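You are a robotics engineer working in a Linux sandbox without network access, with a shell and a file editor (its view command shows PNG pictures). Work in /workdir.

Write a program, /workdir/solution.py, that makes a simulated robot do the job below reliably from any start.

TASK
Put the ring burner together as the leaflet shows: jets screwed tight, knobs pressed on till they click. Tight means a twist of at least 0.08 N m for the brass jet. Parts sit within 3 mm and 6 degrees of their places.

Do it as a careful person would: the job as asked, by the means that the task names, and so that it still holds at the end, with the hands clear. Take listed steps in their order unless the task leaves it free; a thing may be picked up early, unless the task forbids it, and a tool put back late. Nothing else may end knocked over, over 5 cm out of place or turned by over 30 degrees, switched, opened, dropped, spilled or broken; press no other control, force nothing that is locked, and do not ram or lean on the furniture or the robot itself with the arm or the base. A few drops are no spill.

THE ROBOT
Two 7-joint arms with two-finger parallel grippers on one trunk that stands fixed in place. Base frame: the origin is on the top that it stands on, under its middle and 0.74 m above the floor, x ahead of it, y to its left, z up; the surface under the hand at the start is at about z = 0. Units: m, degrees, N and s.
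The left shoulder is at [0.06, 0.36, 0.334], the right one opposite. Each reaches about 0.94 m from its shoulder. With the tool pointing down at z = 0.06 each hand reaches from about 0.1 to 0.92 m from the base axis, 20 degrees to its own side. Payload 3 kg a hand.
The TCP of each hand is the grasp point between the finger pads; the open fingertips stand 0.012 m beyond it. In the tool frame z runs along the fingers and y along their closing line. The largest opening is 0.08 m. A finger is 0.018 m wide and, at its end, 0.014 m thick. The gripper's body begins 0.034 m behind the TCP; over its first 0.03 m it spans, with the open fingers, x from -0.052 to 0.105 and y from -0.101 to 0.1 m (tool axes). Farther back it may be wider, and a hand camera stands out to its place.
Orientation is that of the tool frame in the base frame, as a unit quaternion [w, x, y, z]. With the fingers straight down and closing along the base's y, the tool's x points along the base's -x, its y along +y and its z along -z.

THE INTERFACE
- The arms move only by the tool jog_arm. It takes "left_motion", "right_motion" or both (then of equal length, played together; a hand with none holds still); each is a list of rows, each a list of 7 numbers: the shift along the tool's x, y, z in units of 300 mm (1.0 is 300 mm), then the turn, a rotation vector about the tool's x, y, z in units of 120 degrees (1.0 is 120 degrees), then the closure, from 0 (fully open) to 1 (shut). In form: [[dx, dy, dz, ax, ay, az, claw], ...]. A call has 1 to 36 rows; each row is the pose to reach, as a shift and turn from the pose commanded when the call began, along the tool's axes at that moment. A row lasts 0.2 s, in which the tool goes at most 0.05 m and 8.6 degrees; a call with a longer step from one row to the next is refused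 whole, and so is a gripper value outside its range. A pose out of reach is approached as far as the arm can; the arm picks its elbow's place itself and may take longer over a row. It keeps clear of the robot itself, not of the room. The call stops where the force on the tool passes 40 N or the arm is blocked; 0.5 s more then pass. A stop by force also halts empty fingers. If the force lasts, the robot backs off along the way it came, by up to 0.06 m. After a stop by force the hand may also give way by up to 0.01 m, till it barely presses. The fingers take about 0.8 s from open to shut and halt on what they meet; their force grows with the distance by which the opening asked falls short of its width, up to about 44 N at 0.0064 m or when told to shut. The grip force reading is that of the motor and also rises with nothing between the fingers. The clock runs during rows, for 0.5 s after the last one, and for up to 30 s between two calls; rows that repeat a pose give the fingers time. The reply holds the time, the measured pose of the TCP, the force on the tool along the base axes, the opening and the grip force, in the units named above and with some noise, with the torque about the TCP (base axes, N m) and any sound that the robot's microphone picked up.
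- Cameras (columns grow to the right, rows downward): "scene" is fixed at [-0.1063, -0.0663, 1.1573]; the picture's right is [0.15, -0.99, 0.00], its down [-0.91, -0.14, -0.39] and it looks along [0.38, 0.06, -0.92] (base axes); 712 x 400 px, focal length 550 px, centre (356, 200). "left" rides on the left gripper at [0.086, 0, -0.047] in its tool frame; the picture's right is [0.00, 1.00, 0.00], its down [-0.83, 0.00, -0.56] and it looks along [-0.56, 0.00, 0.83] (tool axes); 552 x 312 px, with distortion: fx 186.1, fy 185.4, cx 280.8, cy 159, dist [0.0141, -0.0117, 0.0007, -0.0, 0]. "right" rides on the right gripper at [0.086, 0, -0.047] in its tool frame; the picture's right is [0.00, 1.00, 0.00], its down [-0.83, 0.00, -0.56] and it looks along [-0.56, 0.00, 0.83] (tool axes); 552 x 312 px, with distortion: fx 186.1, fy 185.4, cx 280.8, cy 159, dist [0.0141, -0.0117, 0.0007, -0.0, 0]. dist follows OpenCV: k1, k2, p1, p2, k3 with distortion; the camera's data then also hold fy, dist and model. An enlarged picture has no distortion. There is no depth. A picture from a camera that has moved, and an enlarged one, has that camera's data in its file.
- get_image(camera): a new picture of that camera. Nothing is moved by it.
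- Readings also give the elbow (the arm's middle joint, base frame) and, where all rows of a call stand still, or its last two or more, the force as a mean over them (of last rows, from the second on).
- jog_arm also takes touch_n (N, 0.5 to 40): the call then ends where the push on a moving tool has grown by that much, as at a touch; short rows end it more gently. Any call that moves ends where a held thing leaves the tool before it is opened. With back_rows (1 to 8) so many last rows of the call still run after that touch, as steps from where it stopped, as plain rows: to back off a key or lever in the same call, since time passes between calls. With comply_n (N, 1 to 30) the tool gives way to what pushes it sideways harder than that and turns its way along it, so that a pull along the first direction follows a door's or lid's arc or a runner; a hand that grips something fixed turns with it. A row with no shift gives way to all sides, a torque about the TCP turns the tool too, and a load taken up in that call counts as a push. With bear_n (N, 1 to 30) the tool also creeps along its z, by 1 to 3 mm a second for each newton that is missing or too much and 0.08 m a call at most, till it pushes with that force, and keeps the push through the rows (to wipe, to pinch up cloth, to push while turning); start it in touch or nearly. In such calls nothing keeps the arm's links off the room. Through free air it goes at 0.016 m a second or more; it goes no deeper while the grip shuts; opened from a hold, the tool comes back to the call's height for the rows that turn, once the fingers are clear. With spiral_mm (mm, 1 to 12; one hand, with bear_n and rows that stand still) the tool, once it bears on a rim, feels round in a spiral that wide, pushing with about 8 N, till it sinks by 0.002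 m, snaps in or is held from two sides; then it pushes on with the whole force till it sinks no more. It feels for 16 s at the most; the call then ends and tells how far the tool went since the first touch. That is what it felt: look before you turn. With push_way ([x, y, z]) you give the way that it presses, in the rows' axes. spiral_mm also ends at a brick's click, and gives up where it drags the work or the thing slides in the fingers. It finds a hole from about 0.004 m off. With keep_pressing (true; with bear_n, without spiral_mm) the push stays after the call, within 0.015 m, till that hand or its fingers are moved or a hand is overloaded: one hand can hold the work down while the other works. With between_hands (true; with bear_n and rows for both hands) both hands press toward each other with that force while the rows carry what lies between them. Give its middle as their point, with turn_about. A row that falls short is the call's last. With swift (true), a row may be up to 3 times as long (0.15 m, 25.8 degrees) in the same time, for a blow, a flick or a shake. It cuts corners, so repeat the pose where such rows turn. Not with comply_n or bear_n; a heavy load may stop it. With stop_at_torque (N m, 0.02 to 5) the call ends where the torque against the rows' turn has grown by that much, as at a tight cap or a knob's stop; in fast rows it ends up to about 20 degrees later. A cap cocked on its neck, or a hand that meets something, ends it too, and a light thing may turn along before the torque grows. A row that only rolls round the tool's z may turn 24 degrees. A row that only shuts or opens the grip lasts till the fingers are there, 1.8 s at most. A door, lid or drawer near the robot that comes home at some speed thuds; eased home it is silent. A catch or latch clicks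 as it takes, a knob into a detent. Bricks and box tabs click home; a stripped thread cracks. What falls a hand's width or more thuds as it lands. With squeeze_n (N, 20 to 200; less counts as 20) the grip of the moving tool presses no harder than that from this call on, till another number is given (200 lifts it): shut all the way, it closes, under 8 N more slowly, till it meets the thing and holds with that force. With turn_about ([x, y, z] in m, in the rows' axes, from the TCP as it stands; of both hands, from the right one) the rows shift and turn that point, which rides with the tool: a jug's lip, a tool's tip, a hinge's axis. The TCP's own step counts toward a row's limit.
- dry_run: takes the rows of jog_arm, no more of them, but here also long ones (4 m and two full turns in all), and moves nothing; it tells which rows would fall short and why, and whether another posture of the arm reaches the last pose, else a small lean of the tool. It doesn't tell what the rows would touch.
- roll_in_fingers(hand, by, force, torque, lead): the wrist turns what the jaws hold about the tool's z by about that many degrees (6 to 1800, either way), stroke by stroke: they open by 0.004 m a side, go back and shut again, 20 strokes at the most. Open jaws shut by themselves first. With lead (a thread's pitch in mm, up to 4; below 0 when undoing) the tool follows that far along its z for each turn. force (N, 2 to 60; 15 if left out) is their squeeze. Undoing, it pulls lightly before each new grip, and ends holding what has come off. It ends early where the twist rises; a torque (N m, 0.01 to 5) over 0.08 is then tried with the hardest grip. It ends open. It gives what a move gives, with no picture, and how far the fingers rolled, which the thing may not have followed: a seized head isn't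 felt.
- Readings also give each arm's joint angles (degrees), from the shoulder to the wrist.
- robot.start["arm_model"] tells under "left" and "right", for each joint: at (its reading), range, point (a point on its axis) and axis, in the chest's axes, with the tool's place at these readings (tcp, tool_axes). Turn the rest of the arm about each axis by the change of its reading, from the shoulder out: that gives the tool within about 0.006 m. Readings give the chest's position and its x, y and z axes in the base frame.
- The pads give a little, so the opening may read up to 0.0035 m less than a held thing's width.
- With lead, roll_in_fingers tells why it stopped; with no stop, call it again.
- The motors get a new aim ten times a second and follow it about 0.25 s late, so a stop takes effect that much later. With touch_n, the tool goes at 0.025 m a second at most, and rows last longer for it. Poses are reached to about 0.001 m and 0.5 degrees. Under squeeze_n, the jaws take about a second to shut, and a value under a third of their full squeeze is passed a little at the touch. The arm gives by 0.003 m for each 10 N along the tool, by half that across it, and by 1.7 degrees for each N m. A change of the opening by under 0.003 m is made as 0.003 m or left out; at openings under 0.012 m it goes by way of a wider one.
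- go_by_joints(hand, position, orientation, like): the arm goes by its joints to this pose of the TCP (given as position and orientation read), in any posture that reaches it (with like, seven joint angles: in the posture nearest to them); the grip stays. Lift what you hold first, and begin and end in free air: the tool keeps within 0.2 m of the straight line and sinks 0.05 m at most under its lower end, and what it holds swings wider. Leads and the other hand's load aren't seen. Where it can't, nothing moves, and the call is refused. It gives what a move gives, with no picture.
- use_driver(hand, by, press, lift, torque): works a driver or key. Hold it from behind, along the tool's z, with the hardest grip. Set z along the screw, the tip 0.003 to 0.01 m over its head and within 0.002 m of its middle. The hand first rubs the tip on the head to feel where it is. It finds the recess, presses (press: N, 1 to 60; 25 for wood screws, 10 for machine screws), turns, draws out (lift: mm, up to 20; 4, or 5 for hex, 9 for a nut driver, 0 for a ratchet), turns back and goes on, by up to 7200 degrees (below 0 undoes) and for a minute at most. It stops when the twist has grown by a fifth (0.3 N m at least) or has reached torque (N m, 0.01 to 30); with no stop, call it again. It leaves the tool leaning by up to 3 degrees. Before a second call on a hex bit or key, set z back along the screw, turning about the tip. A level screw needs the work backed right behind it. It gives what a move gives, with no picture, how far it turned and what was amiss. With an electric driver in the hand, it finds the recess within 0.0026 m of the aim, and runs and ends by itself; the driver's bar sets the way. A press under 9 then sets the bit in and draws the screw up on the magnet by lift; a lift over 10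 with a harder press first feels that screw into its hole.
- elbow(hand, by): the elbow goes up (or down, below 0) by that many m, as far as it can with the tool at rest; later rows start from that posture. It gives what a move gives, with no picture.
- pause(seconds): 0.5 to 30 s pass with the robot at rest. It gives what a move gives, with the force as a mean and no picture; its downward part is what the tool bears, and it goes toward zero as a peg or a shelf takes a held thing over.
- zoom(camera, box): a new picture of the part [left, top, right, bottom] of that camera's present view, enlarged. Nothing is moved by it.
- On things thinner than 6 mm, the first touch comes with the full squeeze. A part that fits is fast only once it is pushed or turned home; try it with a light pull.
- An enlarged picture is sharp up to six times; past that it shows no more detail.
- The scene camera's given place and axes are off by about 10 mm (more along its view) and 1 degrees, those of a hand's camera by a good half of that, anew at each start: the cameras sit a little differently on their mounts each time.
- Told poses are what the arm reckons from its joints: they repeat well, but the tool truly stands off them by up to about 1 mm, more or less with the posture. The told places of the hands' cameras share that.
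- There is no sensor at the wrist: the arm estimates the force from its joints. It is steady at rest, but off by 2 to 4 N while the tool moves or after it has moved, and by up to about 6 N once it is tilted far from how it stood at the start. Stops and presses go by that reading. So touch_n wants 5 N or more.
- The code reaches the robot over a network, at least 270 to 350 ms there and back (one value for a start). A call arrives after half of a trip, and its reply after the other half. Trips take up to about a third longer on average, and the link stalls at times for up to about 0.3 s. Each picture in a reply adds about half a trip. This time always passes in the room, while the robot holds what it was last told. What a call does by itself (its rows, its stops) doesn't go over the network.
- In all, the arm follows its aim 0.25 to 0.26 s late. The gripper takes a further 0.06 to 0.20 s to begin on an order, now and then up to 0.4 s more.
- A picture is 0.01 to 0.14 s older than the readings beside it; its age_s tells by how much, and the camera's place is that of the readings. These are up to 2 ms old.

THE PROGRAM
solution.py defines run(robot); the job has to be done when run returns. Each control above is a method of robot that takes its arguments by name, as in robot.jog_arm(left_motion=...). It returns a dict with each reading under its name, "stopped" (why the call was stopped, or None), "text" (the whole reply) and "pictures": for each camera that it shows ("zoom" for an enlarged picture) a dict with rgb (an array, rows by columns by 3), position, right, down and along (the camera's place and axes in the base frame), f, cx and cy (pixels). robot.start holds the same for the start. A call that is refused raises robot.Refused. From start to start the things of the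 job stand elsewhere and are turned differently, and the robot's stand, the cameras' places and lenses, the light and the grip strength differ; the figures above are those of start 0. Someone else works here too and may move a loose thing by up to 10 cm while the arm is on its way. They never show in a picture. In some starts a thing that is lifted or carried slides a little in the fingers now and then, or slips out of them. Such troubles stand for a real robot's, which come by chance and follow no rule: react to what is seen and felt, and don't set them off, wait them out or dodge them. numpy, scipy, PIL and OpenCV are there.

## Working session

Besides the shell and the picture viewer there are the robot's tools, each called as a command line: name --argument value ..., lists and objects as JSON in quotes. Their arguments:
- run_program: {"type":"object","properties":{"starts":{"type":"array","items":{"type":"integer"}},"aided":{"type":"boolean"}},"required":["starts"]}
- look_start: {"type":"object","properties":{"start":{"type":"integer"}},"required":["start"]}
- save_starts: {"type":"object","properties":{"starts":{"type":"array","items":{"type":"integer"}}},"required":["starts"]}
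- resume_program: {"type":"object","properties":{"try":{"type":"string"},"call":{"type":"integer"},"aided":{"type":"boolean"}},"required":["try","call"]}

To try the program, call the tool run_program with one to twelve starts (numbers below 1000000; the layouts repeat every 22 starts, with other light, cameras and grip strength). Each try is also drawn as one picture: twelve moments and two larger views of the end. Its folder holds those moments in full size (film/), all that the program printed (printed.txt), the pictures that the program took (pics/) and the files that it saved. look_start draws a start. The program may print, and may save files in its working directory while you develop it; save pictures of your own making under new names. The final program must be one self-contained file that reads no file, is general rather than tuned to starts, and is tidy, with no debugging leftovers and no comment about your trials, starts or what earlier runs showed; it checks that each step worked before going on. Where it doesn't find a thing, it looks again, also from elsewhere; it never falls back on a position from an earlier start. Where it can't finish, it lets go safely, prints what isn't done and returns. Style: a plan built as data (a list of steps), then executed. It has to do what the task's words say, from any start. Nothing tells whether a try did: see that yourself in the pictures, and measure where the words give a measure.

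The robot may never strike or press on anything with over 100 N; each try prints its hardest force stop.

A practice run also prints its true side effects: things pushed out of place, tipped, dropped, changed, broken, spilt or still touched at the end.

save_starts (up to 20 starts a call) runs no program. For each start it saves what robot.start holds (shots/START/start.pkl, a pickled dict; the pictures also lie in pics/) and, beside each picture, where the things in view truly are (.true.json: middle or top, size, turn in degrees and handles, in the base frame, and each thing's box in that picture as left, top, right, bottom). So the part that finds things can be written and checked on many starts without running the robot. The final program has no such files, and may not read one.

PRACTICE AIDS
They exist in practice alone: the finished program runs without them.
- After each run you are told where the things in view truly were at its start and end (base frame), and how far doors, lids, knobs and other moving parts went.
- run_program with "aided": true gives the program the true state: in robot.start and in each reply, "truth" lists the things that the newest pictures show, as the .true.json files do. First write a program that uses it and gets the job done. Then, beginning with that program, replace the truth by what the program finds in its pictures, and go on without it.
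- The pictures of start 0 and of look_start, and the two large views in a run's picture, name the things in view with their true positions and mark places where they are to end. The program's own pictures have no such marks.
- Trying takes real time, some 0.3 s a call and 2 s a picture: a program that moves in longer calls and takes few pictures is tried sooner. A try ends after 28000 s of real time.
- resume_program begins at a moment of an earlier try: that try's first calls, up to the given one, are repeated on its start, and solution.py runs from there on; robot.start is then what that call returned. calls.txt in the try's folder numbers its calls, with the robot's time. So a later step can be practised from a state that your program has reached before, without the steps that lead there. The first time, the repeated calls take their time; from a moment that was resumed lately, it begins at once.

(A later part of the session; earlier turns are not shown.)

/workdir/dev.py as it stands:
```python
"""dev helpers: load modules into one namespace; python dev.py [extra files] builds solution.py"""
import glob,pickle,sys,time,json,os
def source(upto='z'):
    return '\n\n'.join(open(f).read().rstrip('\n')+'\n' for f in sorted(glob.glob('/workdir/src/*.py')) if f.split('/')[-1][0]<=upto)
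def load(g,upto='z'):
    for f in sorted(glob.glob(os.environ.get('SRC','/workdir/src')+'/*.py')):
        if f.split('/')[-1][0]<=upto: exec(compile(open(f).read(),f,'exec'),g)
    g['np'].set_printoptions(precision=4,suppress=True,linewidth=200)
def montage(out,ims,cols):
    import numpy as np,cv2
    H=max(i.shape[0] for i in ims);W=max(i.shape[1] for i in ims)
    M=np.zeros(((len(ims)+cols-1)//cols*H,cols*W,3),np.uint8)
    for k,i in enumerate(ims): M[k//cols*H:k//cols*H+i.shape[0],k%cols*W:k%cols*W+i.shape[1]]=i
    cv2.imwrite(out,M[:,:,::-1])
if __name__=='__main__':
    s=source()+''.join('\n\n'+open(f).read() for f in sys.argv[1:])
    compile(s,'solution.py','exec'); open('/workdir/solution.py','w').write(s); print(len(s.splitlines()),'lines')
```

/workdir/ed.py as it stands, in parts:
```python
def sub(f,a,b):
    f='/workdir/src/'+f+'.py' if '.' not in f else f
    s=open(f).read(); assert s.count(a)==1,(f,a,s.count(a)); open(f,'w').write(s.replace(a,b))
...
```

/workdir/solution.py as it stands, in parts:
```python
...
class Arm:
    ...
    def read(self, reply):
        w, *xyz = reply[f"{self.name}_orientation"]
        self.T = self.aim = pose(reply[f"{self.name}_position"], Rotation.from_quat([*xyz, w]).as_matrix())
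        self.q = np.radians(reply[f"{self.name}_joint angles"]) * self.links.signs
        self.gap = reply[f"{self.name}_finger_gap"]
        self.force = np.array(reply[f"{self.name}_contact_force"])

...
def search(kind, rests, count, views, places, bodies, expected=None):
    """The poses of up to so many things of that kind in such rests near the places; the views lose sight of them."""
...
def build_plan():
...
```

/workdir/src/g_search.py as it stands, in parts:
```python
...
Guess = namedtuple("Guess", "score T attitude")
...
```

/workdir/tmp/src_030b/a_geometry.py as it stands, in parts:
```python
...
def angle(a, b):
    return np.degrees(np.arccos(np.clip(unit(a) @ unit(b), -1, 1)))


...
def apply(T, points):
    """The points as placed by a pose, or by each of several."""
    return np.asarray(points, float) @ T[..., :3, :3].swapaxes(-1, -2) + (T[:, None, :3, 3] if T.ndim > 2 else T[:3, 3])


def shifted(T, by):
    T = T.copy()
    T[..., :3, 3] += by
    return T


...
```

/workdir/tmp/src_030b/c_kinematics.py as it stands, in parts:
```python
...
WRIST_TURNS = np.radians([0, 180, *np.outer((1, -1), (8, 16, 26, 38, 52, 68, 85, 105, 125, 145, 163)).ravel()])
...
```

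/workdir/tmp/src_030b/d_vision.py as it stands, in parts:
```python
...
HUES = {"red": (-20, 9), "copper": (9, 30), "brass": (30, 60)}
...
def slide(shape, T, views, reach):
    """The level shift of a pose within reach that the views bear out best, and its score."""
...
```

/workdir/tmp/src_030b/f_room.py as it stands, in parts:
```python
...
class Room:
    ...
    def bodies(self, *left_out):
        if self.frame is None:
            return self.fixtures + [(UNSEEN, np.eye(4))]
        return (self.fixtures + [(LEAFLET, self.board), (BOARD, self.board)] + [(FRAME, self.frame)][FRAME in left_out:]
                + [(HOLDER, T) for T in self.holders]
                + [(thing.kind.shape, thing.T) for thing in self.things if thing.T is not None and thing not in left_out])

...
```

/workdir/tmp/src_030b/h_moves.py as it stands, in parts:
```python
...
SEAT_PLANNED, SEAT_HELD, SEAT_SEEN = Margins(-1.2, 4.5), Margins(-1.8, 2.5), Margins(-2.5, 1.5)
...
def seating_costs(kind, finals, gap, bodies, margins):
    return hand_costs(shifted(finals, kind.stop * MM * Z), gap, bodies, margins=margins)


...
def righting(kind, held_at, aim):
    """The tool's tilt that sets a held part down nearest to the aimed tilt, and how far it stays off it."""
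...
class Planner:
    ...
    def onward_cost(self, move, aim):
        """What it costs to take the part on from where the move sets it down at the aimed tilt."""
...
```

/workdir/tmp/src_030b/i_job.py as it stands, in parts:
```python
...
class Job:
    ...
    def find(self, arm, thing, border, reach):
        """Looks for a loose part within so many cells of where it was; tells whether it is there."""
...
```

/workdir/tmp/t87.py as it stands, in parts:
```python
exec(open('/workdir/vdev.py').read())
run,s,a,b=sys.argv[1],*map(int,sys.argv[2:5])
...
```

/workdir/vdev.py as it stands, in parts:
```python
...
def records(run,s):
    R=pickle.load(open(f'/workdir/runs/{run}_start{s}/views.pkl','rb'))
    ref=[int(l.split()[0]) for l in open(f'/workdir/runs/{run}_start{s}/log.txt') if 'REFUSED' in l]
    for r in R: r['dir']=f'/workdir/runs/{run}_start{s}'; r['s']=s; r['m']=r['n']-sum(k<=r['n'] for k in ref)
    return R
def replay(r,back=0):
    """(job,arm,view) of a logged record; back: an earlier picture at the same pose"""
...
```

```bash
cd /workdir && sleep 100; cat tmp/reg1.txt; python dev.py && python - <<'E'
import ast,re,collections
src=open('solution.py').read(); tree=ast.parse(src)
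names=collections.Counter(re.findall(r'[A-Za-z_]\w*',src))
defs=set()
for n in ast.walk(tree):
    if isinstance(n,(ast.FunctionDef,ast.ClassDef)): defs.add(n.name)
    elif isinstance(n,ast.Name) and isinstance(n.ctx,ast.Store): defs.add(n.id)
    elif isinstance(n,ast.Attribute) and isinstance(n.ctx,ast.Store): defs.add(n.attr)
    elif isinstance(n,(ast.Import,ast.ImportFrom)):
        for a in n.names: defs.add((a.asname or a.name).split('.')[0])
    elif isinstance(n,ast.arg): defs.add(n.arg)
print([d for d in defs if names[d]<2])
print(max(map(len,src.splitlines())), [i+1 for i,l in enumerate(src.splitlines()) if len(l)>124])
print([l for l in src.splitlines() if re.search(r'open\(|pickle|truth|trial|debug|start \d|TODO',l)])
E
head -30 solution.py
```

```text
028:58 14 flame r 0.78; flame c 0.46; collar 0.56; knob 0.52; jet 0.38; burner  0.63; tube 0.44; pan sup 0.51; cup 0.56 63s
    extra: tube 0.22; cup 0.53; burner  0.03; pan sup 0.13; jet 0.00 135s
028:109 21 flame r 0.67; flame c 0.44; collar 0.50; knob 0.51; jet 0.35; burner  0.51; tube 0.31; pan sup 0.48; cup 0.42 70s
    extra: tube 0.16; cup 0.49; pan sup 0.18; jet 0.00 148s
2371 lines
['run']
129 [1053, 1326, 1362, 1427, 1672]
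[]
import itertools
from collections import Counter, deque, namedtuple
from contextlib import suppress
from dataclasses import dataclass
from functools import cached_property

import cv2
import numpy as np
from scipy.optimize import least_squares
from scipy.sparse.csgraph import dijkstra
from scipy.spatial import cKDTree
from scipy.spatial.distance import cdist
from scipy.spatial.transform import Rotation

MM = 0.001
X, Y, Z = np.eye(3)


# ---------------------------------------------------------------- poses

def unit(v):
    return np.asarray(v, float) / (np.linalg.norm(v, axis=-1, keepdims=True) + 1e-12)


def spin(vector):
    """Rotation matrix of a rotation vector in radians."""
    return cv2.Rodrigues(np.asarray(vector, float))[0]


def turn(axis, degrees):
```

```bash
cd /workdir && awk 'length>122 {print FILENAME":"FNR": "$0}' src/*.py; cat vdev.py; ls -t tmp/t*.py | head -20; grep -l "\.find(" tmp/t*.py
```

```text
src/c_kinematics.py:113:         q6 = np.repeat((1, -1), len(WRIST_TURNS)) * np.arccos(along.clip(-1, 1)) - np.arctan2(wrist[..., 0], wrist[..., 2])
src/f_room.py:114:         ease = np.where(reached & (play > 4) & (stretch < 0.7), twist + 8 * stretch + 3 * np.maximum(1 - play / 20, 0), np.inf)
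src/g_search.py:119:     plain = share * min(1.0, cover / 0.6) > (0.18 if kind.colour in HUES else 0.28) and share * count > kind.faintest * cover
src/g_search.py:155:         ranked.append(Guess(max(slide(shape, expected, near, 0)[1], 0), expected, nearest._replace(belief=1.1 * nearest.belief)))
src/h_moves.py:44:         height, lined_up = tip + 6 * abs(np.cos(np.radians(lean))) + 9 * abs(np.sin(np.radians(lean))), 90 * round(skew / 90)
src/h_moves.py:289:         priced = ((0 if anyhow else self.onward_cost(move, aim), move) for move in sorted(options, key=lambda move: move.cost))
src/h_moves.py:300:         aims = [aim for aim, regrip in self.kind.regrips.items() if righting(self.kind, arm.held_at, aim)[1] < regrip.play]
src/i_job.py:31:         """A planner for the next step that needs a part of that kind; looking ahead, it heeds what is fitted till then."""
src/i_job.py:375:             if move and np.isfinite(seating_costs(step.kind, move.final[None], move.gap, self.room.bodies(), SEAT_SEEN)[0]):
import sys; sys.path.insert(0,'/workdir')
import dev,pickle,time,types; dev.load(globals())
class Rb:
    class Refused(Exception): pass
def mkview(p,arms):
    p=dict(p); p['rgb']=cv2.imdecode(p['rgb'],1) if p['rgb'].ndim<3 else p['rgb']; a=arms[p['hand']]; a.T,a.q,a.gap=p['T'],p['q'],p['gap']
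    v=View(p,a); v.rgb=p['rgb']; v.tag=p['tag']; v.p=p; return v
def survey(s,tags=None):
    d=pickle.load(open(f'/workdir/data/survey{s}.pkl','rb')); r=Rb(); r.start=d['start']; arms={h:Arm(r,h) for h in('left','right')}
    return r,arms,[mkview(p,arms) for p in d['log'] if tags is None or p['tag'] in tags],d['truth']
def bright(im,sc=1):
    im=(255*np.clip(im/np.percentile(im,99.5),0,1)**0.75).astype(np.uint8)
    return cv2.resize(im,None,fx=sc,fy=sc,interpolation=cv2.INTER_CUBIC) if sc!=1 else im
def overlay(v,items,sc=2,bodies=()):
    im=bright(v.rgb,sc).copy()
    for sh,T,*c in items:
        p,t=sh.edges(apply(inverse(T),v.eye)); P=apply(T,p); P=P[v.sees(P,bodies)]; u=(v.project(P)+0.5)*sc-0.5
        for a in np.round(u).astype(int): im[a[1]:a[1]+1+(sc>2),a[0]:a[0]+1+(sc>2)]=c[0] if c else (0,255,0)
    return im
def crop(v,sh,T,size=300,extra=(),bodies=()):
    m=apply(T,sh.middle); c=v.project(m); r=sh.radius*v.scale(m)*1.25
    sc=int(max(1,min(6,round(size/2/r)))); im=overlay(v,[(sh,T),*extra],sc,bodies); c=(np.clip(c,0,v.size)*sc).astype(int)+size; im=cv2.copyMakeBorder(im,size,size,size,size,cv2.BORDER_CONSTANT)
    return im[c[1]-size//2:c[1]+size//2,c[0]-size//2:c[0]+size//2].copy()
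def fy(tr): return [t for t in tr if t['name']=='burner frame'][0]['centre'][1]
def vec(T): return np.r_[T[:3,3]*1000,np.degrees(spin_vector(T[:3,:3]))].round(2)
def tune(make,par,free,obs,reaches=(1.5,1.0,0.7,0.5,0.4),sig=1.0):
    """obs: list of dict(views,T,prior,expected,bodies). refines named dims (mm) of make(**par)"""
    par=dict(par)
    def alledges(sh,eye):
        f=[(apply(s.at,p),t@s.at[:3,:3].T) for s in sh.solids+sh.bores for p,t in [s.creases(0.2*MM)]]
        return joined(f)
    for reach in reaches:
        sh=make(**par); alts=[]
        for k in free:
            q=dict(par); q[k]+=0.05; alts.append(make(**q))
        base=alledges(sh,None); tb=cKDTree(np.c_[base[0],base[1]*2e-3])
        fine=[alledges(a,None) for a in alts]; trees=[cKDTree(np.c_[p,t*2e-3]) for p,t in fine]
        n=len(free); A=np.eye(n)/sig**2; B=np.zeros(n); rs=[]
        for o in obs:
            T,_=fit(sh,o['T'],o['views'],o['prior'],o.get('bodies',()),o.get('expected'),reaches=(reach,)); o['T']=T
            H=np.zeros((6+n,6+n)); g=np.zeros(6+n); H[:6,:6]=o['prior']
            if o.get('expected') is not None: g[:6]=-o['prior']@offset(sh,T,o['expected'])
            for v in o['views']:
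                P,Tn=v.outline(sh,T,o.get('bodies',()))
                if len(P)<13: continue
                i,e,w,sl=v.matches(sh,T,(P,Tn),reach*MM); J=np.zeros((len(i),6+n)); J[:,:3]=sl; J[:,3:6]=np.cross((P[i]-sh.middle)@T[:3,:3].T,sl)
                eye=apply(inverse(T),v.eye); F=np.c_[P,Tn*2e-3]; oncrease=tb.query(F)[0]<0.25*MM
                for k,a in enumerate(alts):
                    j=trees[k].query(F)[1]; D=fine[k][0][j]-P; tt=fine[k][1][j]
                    if not oncrease.all():
                        c=[(apply(s.at,p),t@s.at[:3,:3].T) for s in a.solids for p,t in s.contours(apply(s.back,eye),sh.step)]
                        if c:
                            cp,ct=joined(c); j=cKDTree(cp).query(P[~oncrease])[1]; D[~oncrease]=cp[j]-P[~oncrease]; tt[~oncrease]=ct[j]
                    D-=tt*np.sum(D*tt,1)[:,None]; D[np.linalg.norm(D,axis=1)>0.12*MM]=0
                    J[:,6+k]=np.sum((D[i]@T[:3,:3].T)*sl,1)/0.05
                H+=J.T@(J*w[:,None]); g+=J.T@(w*e); rs.append((np.sum(w*e**2),w.sum()))
            K=H[6:,:6]@np.linalg.inv(H[:6,:6]); A+=H[6:,6:]-K@H[:6,6:]; B+=g[6:]-K@g[:6]
        x=np.linalg.solve(A,B)*1.3
        for k,d in zip(free,x): par[k]=round(float(par[k]+d),2)
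        rs=np.sum(rs,0); print(reach,'rms',round(np.sqrt(rs[0]/rs[1]),3),'w',round(rs[1]),' '.join(f'{k}={par[k]}' for k in free),flush=True)
    return par

def calibrated(s,tags=None):
    r,arms,V,tr=survey(s,tags); Fs={}
    for h,a in arms.items(): a.mount,Fs[h]=pickle.load(open(f'/workdir/data/mount{s}{h}.pkl','rb'))
    return r,arms,V,tr,Fs
def closeups():
    r,arms,V,tr,Fs=calibrated(0,['none']); out={}
    for run in ('006','009'):
        for p in pickle.load(open(f'/workdir/runs/{run}_start0/log.pkl','rb')):
            if p['f']<200: continue
            p=dict(p,T=np.eye(4),q=Room.parked(arms[p['hand']])); out.setdefault(p['tag'],[]).append(mkview(p,arms))
    return out,Fs

import json,glob
def records(run,s):
    R=pickle.load(open(f'/workdir/runs/{run}_start{s}/views.pkl','rb'))
    ref=[int(l.split()[0]) for l in open(f'/workdir/runs/{run}_start{s}/log.txt') if 'REFUSED' in l]
    for r in R: r['dir']=f'/workdir/runs/{run}_start{s}'; r['s']=s; r['m']=r['n']-sum(k<=r['n'] for k in ref)
    return R
def replay(r,back=0):
    """(job,arm,view) of a logged record; back: an earlier picture at the same pose"""
    rb=Rb(); rb.start=pickle.load(open(f'/workdir/data/survey{r["s"]%22}.pkl','rb'))['start']; job=Job(rb,build_plan()); room=job.room; arm=room.arms[r['hand']=='right']
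    arm.T,arm.q,arm.gap,arm.mount=r['T'],r['q'],r['gap'],r['mount']; room.other(arm).q=r['oq']; room.frame=r['frame']; room.board=r.get('board',r['frame']); room.holders=r['holders']
    room.things=[Thing(KINDS[k],T,f) for k,T,f in r['things']]
    if r['held']: arm.held=Thing(KINDS[r['held'][0]],None); arm.held_at=r['held'][1]
    zs=[int(l.split()[0]) for l in open(r['dir']+'/calls.txt') if 'zoom' in l]; fs=sorted(glob.glob(r['dir']+'/pics/*_zoom.json'),key=lambda f:int(f.split('/')[-1].split('_')[0]))
    f=fs[sum(z<=r['m'] for z in zs)-1-back]; p=json.load(open(f)); p['rgb']=cv2.imread(f[:-4]+'png')[:,:,::-1].copy()
    v=View(p,arm); v.rgb=p['rgb']; return job,arm,v
def sheet(recs,out,cols=3,sc=1,plain=False):
    ims=[]
    for r in recs:
        job,arm,v=replay(r,1 if r['tag']=='seat' else 0)
        im=overlay(v,[(KINDS[r['kind']].shape,r['pose'])] if r['pose'] is not None and not plain else [],sc).copy()
        cv2.putText(im,f"{r['s']}:{r['n']} {r['tag']} {r['kind']}",(4,14),0,0.5,(255,255,0)); ims.append(im)
    dev.montage(out,ims,cols)
def topdown(room,out,centre=(0.36,-0.1),half=0.7,extra=(),size=900):
    im=np.full((size,size,3),255,np.uint8); P=[]
    for sh,T in list(room.bodies())+list(extra):
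        if sh is WALL: continue
        p=apply(T,sh.skin(4*MM if sh not in(BOARD,LEAFLET) else 12*MM)); P.append(p[(p[:,2]<0.25)&(p[:,2]>-0.001)])
    P=np.vstack(P); P=P[np.argsort(P[:,2])]; col=cv2.applyColorMap((np.clip(P[:,2]/0.14,0,1)*255).astype(np.uint8)[:,None],cv2.COLORMAP_JET)[:,0]
    uv=np.c_[(centre[1]-P[:,1])/half,(centre[0]-P[:,0])/half]*size/2+size/2
    for (u,v),c in zip(uv.astype(int),col): cv2.circle(im,(int(u),int(v)),max(1,int(0.002/half*size/2)),tuple(map(int,c)),-1)
    if out: cv2.imwrite(out,im)
    return im

import re
def run_views(run,s,first,last):
    """(job, views) of the zooms between two calls of a run; the room is that of the last record before"""
    R=records(run,s); r=[x for x in R if x['n']<first][-1]; job,_,_=replay(r); room=job.room
    for a in room.arms:
        a.mount=[x for x in R if x['hand']==a.name][0]['mount']; a.held=None
    d=r['dir']; zs=[int(l.split()[0]) for l in open(d+'/calls.txt') if 'zoom' in l]
    fs=sorted(glob.glob(d+'/pics/*_zoom.json'),key=lambda f:int(f.split('/')[-1].split('_')[0]))
    qs={}
    for l in open(d+'/log.txt'):
        m=re.match(r'\s*(\d+)\s+\S+\s+\. go_b (\w).* q(\S+) off',l)
        if m: qs[int(m[1])]=(m[2],np.radians([float(x) for x in m[3].split(',')]))
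    V=[]
    for n,f in zip(zs,fs):
        if first<=n<=last:
            h,q=qs[max(k for k in qs if k<n)]; a=room.arms[h=='r']; a.q=q*a.links.signs; a.gap=0.08
            p=json.load(open(f)); p['rgb']=cv2.imread(f[:-4]+'png')[:,:,::-1].copy(); v=View(p,a); v.rgb=p['rgb']; v.n=n; V.append(v)
    return job,V
tmp/t87.py
tmp/t76.py
tmp/t86.py
tmp/t85.py
tmp/t84.py
tmp/t82.py
tmp/t83.py
tmp/t81.py
tmp/t80.py
tmp/t79.py
tmp/t78.py
tmp/t77.py
tmp/t75.py
tmp/t74.py
tmp/t73.py
tmp/t16.py
tmp/t72.py
tmp/t71.py
tmp/t70.py
tmp/t69.py
tmp/t36.py
tmp/t51.py
```

```bash
cd /workdir && export OMP_NUM_THREADS=1 OPENBLAS_NUM_THREADS=1 && PYTHONPATH=. python - <<'E'
from ed import *
sub('src/c_kinematics.py','''        q6 = np.repeat((1, -1), len(WRIST_TURNS)) * np.arccos(along.clip(-1, 1)) - np.arctan2(wrist[..., 0], wrist[..., 2])''','''        bend = np.repeat((1, -1), len(WRIST_TURNS)) * np.arccos(along.clip(-1, 1))
        q6 = bend - np.arctan2(wrist[..., 0], wrist[..., 2])''')
sub('src/f_room.py','''        ease = np.where(reached & (play > 4) & (stretch < 0.7), twist + 8 * stretch + 3 * np.maximum(1 - play / 20, 0), np.inf)''','''        ease = np.where(reached & (play > 4) & (stretch < 0.7),
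                        twist + 8 * stretch + 3 * np.maximum(1 - play / 20, 0), np.inf)''')
sub('src/g_search.py','''    plain = share * min(1.0, cover / 0.6) > (0.18 if kind.colour in HUES else 0.28) and share * count > kind.faintest * cover
''','''    least = 0.18 if kind.colour in HUES else 0.28
    plain = share * min(1.0, cover / 0.6) > least and share * count > kind.faintest * cover
''')
sub('src/g_search.py','''        ranked.append(Guess(max(slide(shape, expected, near, 0)[1], 0), expected, nearest._replace(belief=1.1 * nearest.belief)))
''','''        score = max(slide(shape, expected, near, 0)[1], 0)
        ranked.append(Guess(score, expected, nearest._replace(belief=1.1 * nearest.belief)))
''')
sub('src/i_job.py','''"""A planner for the next step that needs a part of that kind; looking ahead, it heeds what is fitted till then."""''','''"""A planner for the next step with a part of that kind; looking ahead, it heeds what is fitted till then."""''')
sub('src/i_job.py','''            if move and np.isfinite(seating_costs(step.kind, move.final[None], move.gap, self.room.bodies(), SEAT_SEEN)[0]):
''','''            if move and seating_costs(step.kind, move.final[None], move.gap, self.room.bodies(), SEAT_SEEN)[0] < np.inf:
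''')
E
sed -n 108,118p src/c_kinematics.py; sed -n 40,48p src/h_moves.py; sed -n 284,302p src/h_moves.py
cat > tmp/t90.py <<'E'
exec(open('/workdir/vdev.py').read())
for a in sys.argv[1:]:
    run,s=a.split(':'); R=records(run,int(s)); out=[]
    for r in R:
        if r['tag']!='spot' or r['pose'] is None: continue
        job,arm,v=replay(r); th=min((t for t in job.room.things if t.T is not None and t.kind.name==r['kind']),key=lambda t:np.linalg.norm(t.T-r['pose']))
        th.T=shifted(th.T,(0.001,-0.001,0)); arm.look=lambda *a: v; t=time.time(); ok=job.find(arm,th,12,1)
        d=np.linalg.norm(apply(th.T,th.kind.shape.middle)-apply(r['pose'],th.kind.shape.middle))*1000
        out.append(f"{r['kind'][:6]}:{'' if ok else 'LOST '}{d:.1f}/{angle(th.T[:3,2],r['pose'][:3,2]):.0f}")
    print(a,' '.join(out),flush=True)
E
ls runs | grep 028 | tr '\n' ' '
```

```text
        q7 = np.tile(np.pi - np.arctan2(flange[:, 1:2], flange[:, :1]) + WRIST_TURNS, 2)
        wrist = np.einsum('nkij,nj->nki', about(Z, q7), flange) - JOINT_OFFSETS[6]
        bend = (np.sum(wrist ** 2, axis=2) - upper ** 2 - fore ** 2) / (2 * upper * fore)
        q4 = np.arctan2(upper_x, upper_z) - np.arctan2(fore_x, fore_z) + np.arccos(bend.clip(-1, 1))
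        along = (fore_z + upper_x * np.sin(q4) + upper_z * np.cos(q4)) / np.hypot(wrist[..., 0], wrist[..., 2])
        bend = np.repeat((1, -1), len(WRIST_TURNS)) * np.arccos(along.clip(-1, 1))
        q6 = bend - np.arctan2(wrist[..., 0], wrist[..., 2])
        seen = np.einsum('nkij,nkj->nki', about(Y, q6), wrist)
        q5 = np.pi - np.arctan2(seen[..., 1], seen[..., 0])
        R = R @ about(Z, -q7) @ about(Y, -q6) @ about(Z, -q5) @ about(Y, -q4)
        q = np.stack([np.arctan2(R[..., 1, 2], R[..., 0, 2]), np.arccos(R[..., 2, 2].clip(-1, 1)),
def grip_poses(grip):
    """Tool poses in a part's frame, the same once the closing fingers have turned the part into line, and their costs."""
    found = []
    for tip, lean, degrees, aside, skew in itertools.product(*grip[1:6]):
        height, lined_up = tip + 6 * abs(np.cos(np.radians(lean))) + 9 * abs(np.sin(np.radians(lean))), 90 * round(skew / 90)
        T = mm(R=turn(Z, degrees)) @ mm(*aside, height, turn(Y, 180 + lean)) @ mm(z=-6)
        found.append((T @ mm(R=turn(Z, skew)), T @ mm(R=turn(Z, lined_up)),
                      abs(lean) / 15 + 1.5 * grip.tips.index(tip) + abs(skew - lined_up) / 5))
    return map(np.array, zip(*found))
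        if miss >= self.kind.regrips[aim].play and not anyhow:
            return None
        options = [move._replace(cost=move.cost + 0.2 * rank + 2 * choice) for rank, spot in enumerate(self.spots)
                   for choice, move in enumerate(varied(
                       set_downs(self.room, arm, self.kind, held_at, width, tilt, spot, self.bodies), 2))]
        priced = ((0 if anyhow else self.onward_cost(move, aim), move) for move in sorted(options, key=lambda move: move.cost))
        found = []
        for onward, move in itertools.islice((pair for pair in priced if np.isfinite(pair[0])), 6):
            if self.can_carry(q, move):
                found.append(move._replace(cost=move.cost + onward))
                if onward < content:
                    break
        return min(found, key=lambda move: move.cost, default=None)

    def parking(self, arm, anyhow):
        """The best move that sets the arm's part down, upright if its hold allows that, and the aimed tilt."""
        aims = [aim for aim, regrip in self.kind.regrips.items() if righting(self.kind, arm.held_at, aim)[1] < regrip.play]
        for aim, forced in [(aim, False) for aim in aims[:1]] + anyhow * [(min(aims, default=UPRIGHT), True)]:
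            if move := self.put_down(arm, arm.q, arm.held_at, arm.held_width, aim, forced, 16 if aim == UPRIGHT else 28):
028_start102 028_start106 028_start109 028_start111 028_start114 028_start118 028_start120 028_start121 028_start131 028_start58 028_start82 028_start99 
```

```bash
cd /workdir && export OMP_NUM_THREADS=1 OPENBLAS_NUM_THREADS=1 && PYTHONPATH=. python - <<'E'
from ed import *
sub('src/c_kinematics.py','''        bend = np.repeat((1, -1), len(WRIST_TURNS)) * np.arccos(along.clip(-1, 1))
        q6 = bend - np.arctan2''','''        nod = np.repeat((1, -1), len(WRIST_TURNS)) * np.arccos(along.clip(-1, 1))
        q6 = nod - np.arctan2''')
sub('src/h_moves.py','''        height, lined_up = tip + 6 * abs(np.cos(np.radians(lean))) + 9 * abs(np.sin(np.radians(lean))), 90 * round(skew / 90)
''','''        height = tip + 6 * abs(np.cos(np.radians(lean))) + 9 * abs(np.sin(np.radians(lean)))
        lined_up = 90 * round(skew / 90)
''')
sub('src/h_moves.py','''        priced = ((0 if anyhow else self.onward_cost(move, aim), move) for move in sorted(options, key=lambda move: move.cost))
''','''        options.sort(key=lambda move: move.cost)
        priced = ((0 if anyhow else self.onward_cost(move, aim), move) for move in options)
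''')
sub('src/h_moves.py','''        aims = [aim for aim, regrip in self.kind.regrips.items() if righting(self.kind, arm.held_at, aim)[1] < regrip.play]
''','''        aims = [aim for aim, regrip in self.kind.regrips.items()
                if righting(self.kind, arm.held_at, aim)[1] < regrip.play]
''')
E
diff -r tmp/src_030b src | head -80; grep -n "nod\b" src/c_kinematics.py; (python tmp/t90.py 028:102 028:106 028:109 028:111 028:114 028:118 > tmp/r2.txt 2>&1 &); python tmp/t90.py 028:120 028:121 028:131 028:58 028:82 028:99; sleep 15; cat tmp/r2.txt
```

```text
diff -r tmp/src_030b/c_kinematics.py src/c_kinematics.py
113c113,114
<         q6 = np.repeat((1, -1), len(WRIST_TURNS)) * np.arccos(along.clip(-1, 1)) - np.arctan2(wrist[..., 0], wrist[..., 2])
---
>         nod = np.repeat((1, -1), len(WRIST_TURNS)) * np.arccos(along.clip(-1, 1))
>         q6 = nod - np.arctan2(wrist[..., 0], wrist[..., 2])
diff -r tmp/src_030b/f_room.py src/f_room.py
114c114,115
<         ease = np.where(reached & (play > 4) & (stretch < 0.7), twist + 8 * stretch + 3 * np.maximum(1 - play / 20, 0), np.inf)
---
>         ease = np.where(reached & (play > 4) & (stretch < 0.7),
>                         twist + 8 * stretch + 3 * np.maximum(1 - play / 20, 0), np.inf)
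diff -r tmp/src_030b/g_search.py src/g_search.py
117c117
<     share *= abs(headroom(shape, T, bodies)) < 4 * MM
---
>     share *= abs(headroom(shape, T, bodies)) < max(4 * MM, 0.07 * shape.radius)
119c119,120
<     plain = share * min(1.0, cover / 0.6) > (0.18 if kind.colour in HUES else 0.28) and share * count > kind.faintest * cover
---
>     least = 0.18 if kind.colour in HUES else 0.28
>     plain = share * min(1.0, cover / 0.6) > least and share * count > kind.faintest * cover
155c156,157
<         ranked.append(Guess(max(slide(shape, expected, near, 0)[1], 0), expected, nearest._replace(belief=1.1 * nearest.belief)))
---
>         score = max(slide(shape, expected, near, 0)[1], 0)
>         ranked.append(Guess(score, expected, nearest._replace(belief=1.1 * nearest.belief)))
diff -r tmp/src_030b/h_moves.py src/h_moves.py
44c44,45
<         height, lined_up = tip + 6 * abs(np.cos(np.radians(lean))) + 9 * abs(np.sin(np.radians(lean))), 90 * round(skew / 90)
---
>         height = tip + 6 * abs(np.cos(np.radians(lean))) + 9 * abs(np.sin(np.radians(lean)))
>         lined_up = 90 * round(skew / 90)
289c290,291
<         priced = ((0 if anyhow else self.onward_cost(move, aim), move) for move in sorted(options, key=lambda move: move.cost))
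---
>         options.sort(key=lambda move: move.cost)
>         priced = ((0 if anyhow else self.onward_cost(move, aim), move) for move in options)
300c302,303
<         aims = [aim for aim, regrip in self.kind.regrips.items() if righting(self.kind, arm.held_at, aim)[1] < regrip.play]
---
>         aims = [aim for aim, regrip in self.kind.regrips.items()
>                 if righting(self.kind, arm.held_at, aim)[1] < regrip.play]
diff -r tmp/src_030b/i_job.py src/i_job.py
31c31
<         """A planner for the next step that needs a part of that kind; looking ahead, it heeds what is fitted till then."""
---
>         """A planner for the next step with a part of that kind; looking ahead, it heeds what is fitted till then."""
375c375
<             if move and np.isfinite(seating_costs(step.kind, move.final[None], move.gap, self.room.bodies(), SEAT_SEEN)[0]):
---
>             if move and seating_costs(step.kind, move.final[None], move.gap, self.room.bodies(), SEAT_SEEN)[0] < np.inf:
diff -r tmp/src_030b/j_plan.py src/j_plan.py
59c59
<                 attitudes=RING_ATTITUDES, odd_attitudes=propped(range(12, 37, 6), 20, 4), **others)
---
>                 attitudes=RING_ATTITUDES, odd_attitudes=propped(range(12, 43, 6), 20, 4), **others)
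113:        nod = np.repeat((1, -1), len(WRIST_TURNS)) * np.arccos(along.clip(-1, 1))
114:        q6 = nod - np.arctan2(wrist[..., 0], wrist[..., 2])
028:120 jet:0.0/0 jet:0.9/0 jet:0.0/0 jet:0.0/0 jet:0.3/0 jet:0.4/0 jet:0.4/0 jet:0.0/0 jet:0.6/0 jet:0.1/0 tube:0.0/0 tube:1.3/1 tube:0.3/0 collar:0.4/0 collar:0.1/0 collar:0.3/0 cup:0.1/0 burner:0.1/0 flame :0.0/0 flame :0.0/0 pan su:0.7/0 pan su:0.9/0 pan su:0.7/0 pan su:1.2/0 knob:0.1/0 knob:0.1/0 knob:0.0/0 knob:0.2/0 knob:0.2/0 knob:0.0/0
028:121 jet:0.2/0 jet:0.0/0 jet:0.6/0 jet:0.1/0 jet:0.0/0 jet:0.0/0 jet:0.1/0 tube:0.0/0 tube:0.2/0 tube:0.6/0 collar:0.3/0 collar:0.1/0 collar:0.1/0 cup:0.0/0 burner:0.0/0 flame :0.0/0 flame :0.1/0 pan su:0.6/0 pan su:1.0/0 pan su:1.0/0 pan su:1.1/0 knob:0.1/0 knob:0.0/0 knob:0.0/0 knob:0.1/0 knob:0.1/0 knob:0.1/0
028:131 jet:0.0/0 jet:0.9/0 jet:0.1/0 jet:0.0/0 jet:0.0/0 jet:0.0/0 jet:0.1/0 jet:0.0/0 jet:0.1/0 jet:0.1/0 tube:0.0/0 tube:0.6/0 tube:0.0/0 collar:0.5/0 collar:0.2/0 collar:0.0/0 cup:0.1/0 burner:0.0/0 flame :0.0/0 flame :0.0/0 pan su:0.2/0 pan su:0.8/0 pan su:0.2/0 pan su:0.8/0 pan su:1.0/0 pan su:1.1/0 knob:0.2/0 knob:0.0/0 knob:0.0/0 knob:0.1/0 knob:0.0/0 knob:0.2/0 knob:0.0/0
028:58 jet:0.0/0 jet:0.6/0 jet:0.2/0 jet:0.5/0 jet:0.0/0 jet:0.1/0 jet:0.5/0 jet:0.0/0 jet:0.1/0 jet:0.0/0 jet:0.6/0 jet:0.0/0 tube:0.0/0 tube:0.1/0 tube:0.0/0 collar:0.2/0 collar:0.1/0 collar:0.2/0 cup:0.0/0 knob:0.0/0 knob:0.4/0 knob:0.1/0 knob:0.1/0 burner:0.0/0 burner:0.0/0 burner:0.0/0 burner:0.1/0 burner:0.0/0 burner:0.0/0 burner:0.0/0 burner:0.0/0 burner:0.0/0 burner:0.0/0 burner:0.0/0 burner:0.0/0 burner:0.0/0 burner:0.0/0 flame :0.0/0 flame :0.0/0 pan su:0.1/0 pan su:0.4/0 pan su:0.3/0 pan su:0.3/0 knob:0.0/0 knob:0.1/0
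028:82 jet:0.0/0 jet:0.8/0 jet:0.1/0 jet:0.3/0 jet:0.4/0 jet:0.7/0 jet:0.0/0 jet:0.2/0 jet:0.0/0 jet:0.8/0 jet:0.2/0 tube:0.1/0 tube:0.1/0 tube:0.0/0 collar:0.1/0 collar:0.2/0 collar:0.4/0 collar:0.0/0 collar:0.2/0 collar:0.1/0 cup:0.0/0 burner:0.1/1 flame :0.0/0 flame :0.0/0 flame :0.1/0 pan su:0.1/0 pan su:0.8/0 pan su:0.9/0 pan su:1.1/0 knob:0.1/0 knob:0.0/0 knob:0.0/0 knob:0.1/0 knob:0.1/0
028:99 jet:0.2/0 jet:0.0/0 jet:0.8/0 jet:0.1/0 jet:0.0/0 jet:0.1/0 jet:0.1/0 tube:0.1/0 tube:0.0/0 tube:0.2/0 tube:0.1/0 collar:0.3/0 collar:0.0/0 collar:0.2/0 cup:0.1/0 cup:0.0/0 burner:1.3/1 flame :0.0/0
028:102 jet:0.0/0 jet:0.2/0 jet:0.3/0 jet:0.0/0 jet:0.0/0 jet:0.1/0 jet:0.0/0 jet:0.1/0 jet:0.0/0 jet:0.1/0 jet:0.4/0 tube:0.4/1 tube:0.1/0 tube:0.1/0 collar:0.1/0 collar:0.0/0 collar:0.2/0 collar:0.1/0 cup:0.1/0 knob:0.4/0 knob:0.0/0 burner:0.0/0 flame :0.0/0 flame :0.1/0 pan su:0.7/0 pan su:1.0/0 pan su:0.8/0 pan su:1.0/0 pan su:12.3/178 pan su:27.2/3 pan su:16.6/23 pan su:13.5/9 pan su:12.3/0 pan su:LOST 1.4/0 pan su:4.1/0 pan su:0.0/0 pan su:0.0/0 pan su:0.0/0 pan su:0.0/0 pan su:0.1/0 pan su:0.8/0 knob:0.2/0 knob:0.1/0
028:106 jet:0.0/0 jet:0.0/0 jet:0.3/0 jet:0.0/0 jet:0.7/0 jet:0.2/0 jet:0.0/0 jet:0.1/0 jet:0.1/0 jet:0.0/0 jet:0.2/0 jet:0.0/0 jet:0.7/0 jet:0.1/0 tube:0.3/0 tube:0.1/0 tube:0.1/0 collar:0.5/0 collar:0.1/0 collar:1.0/1 collar:0.1/0 cup:0.1/0 burner:0.1/0 flame :0.0/0 flame :0.0/0 pan su:0.4/0 pan su:0.7/0 pan su:0.8/0 pan su:0.6/0 knob:0.0/0 knob:0.1/0 knob:0.0/0 knob:0.1/0 knob:0.1/0 knob:0.0/0
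028:109 jet:0.0/0 jet:0.9/0 jet:0.3/0 jet:0.0/0 jet:0.8/0 jet:0.5/0 jet:0.0/0 jet:0.0/0 jet:0.8/0 jet:0.1/0 tube:0.0/0 tube:0.1/0 tube:0.2/0
028:111 jet:0.4/0 jet:0.0/0 jet:0.4/0 jet:0.7/0 jet:0.0/0 jet:0.1/0 jet:0.3/0 tube:0.0/0 tube:0.0/0 tube:0.0/0 collar:0.1/0 collar:2.3/1 collar:0.0/0 collar:0.1/0 cup:0.0/0 burner:0.0/0 burner:0.0/0 burner:0.0/0 burner:0.0/0 flame :0.0/0 flame :0.0/0 pan su:0.3/0 pan su:0.6/0 pan su:0.7/0 pan su:0.8/0 knob:0.1/0 knob:0.0/0 knob:0.1/0 knob:0.0/0
028:114 jet:0.0/0 jet:0.2/0 jet:0.5/0 jet:0.0/0 jet:0.0/0 jet:0.0/0 jet:0.3/0 jet:0.4/0 jet:0.0/0 jet:0.1/0 jet:0.0/0 jet:0.0/0 jet:0.0/0 jet:0.0/0 jet:0.7/0 jet:0.3/0 tube:0.2/0 tube:0.2/0 tube:0.0/0 collar:0.4/0 collar:0.1/0 collar:0.0/0 cup:0.1/0 burner:0.0/0 flame :0.0/0 flame :0.1/0 pan su:0.2/0 pan su:0.5/0 pan su:0.8/0 pan su:1.0/0 pan su:1.0/0 knob:0.2/0 knob:0.2/0 knob:0.2/0 knob:0.1/0 knob:0.1/0 knob:0.1/0
028:118 jet:0.0/0 jet:0.6/0 jet:0.5/0 jet:0.0/0 jet:0.6/0 jet:0.0/0 jet:0.0/0 jet:0.6/0 jet:0.0/0 tube:0.1/0 tube:0.9/0 tube:0.2/0 collar:0.0/0 collar:0.2/0 collar:0.0/0 cup:0.1/0 burner:1.4/1 flame :0.0/0 flame :0.0/0 pan su:0.2/0 pan su:1.1/0 pan su:1.2/0 pan su:0.5/0 knob:0.1/0 knob:0.2/0 knob:0.1/0 knob:0.0/0 knob:0.1/0 knob:0.1/0
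```

```bash
cd /workdir && python dev.py && cp -r src tmp/src_030 && cp solution.py tmp/solution_030.py && python -c "import solution; print(len(solution.build_plan()))" && rm -rf __pycache__
```

```text
2378 lines
19
```

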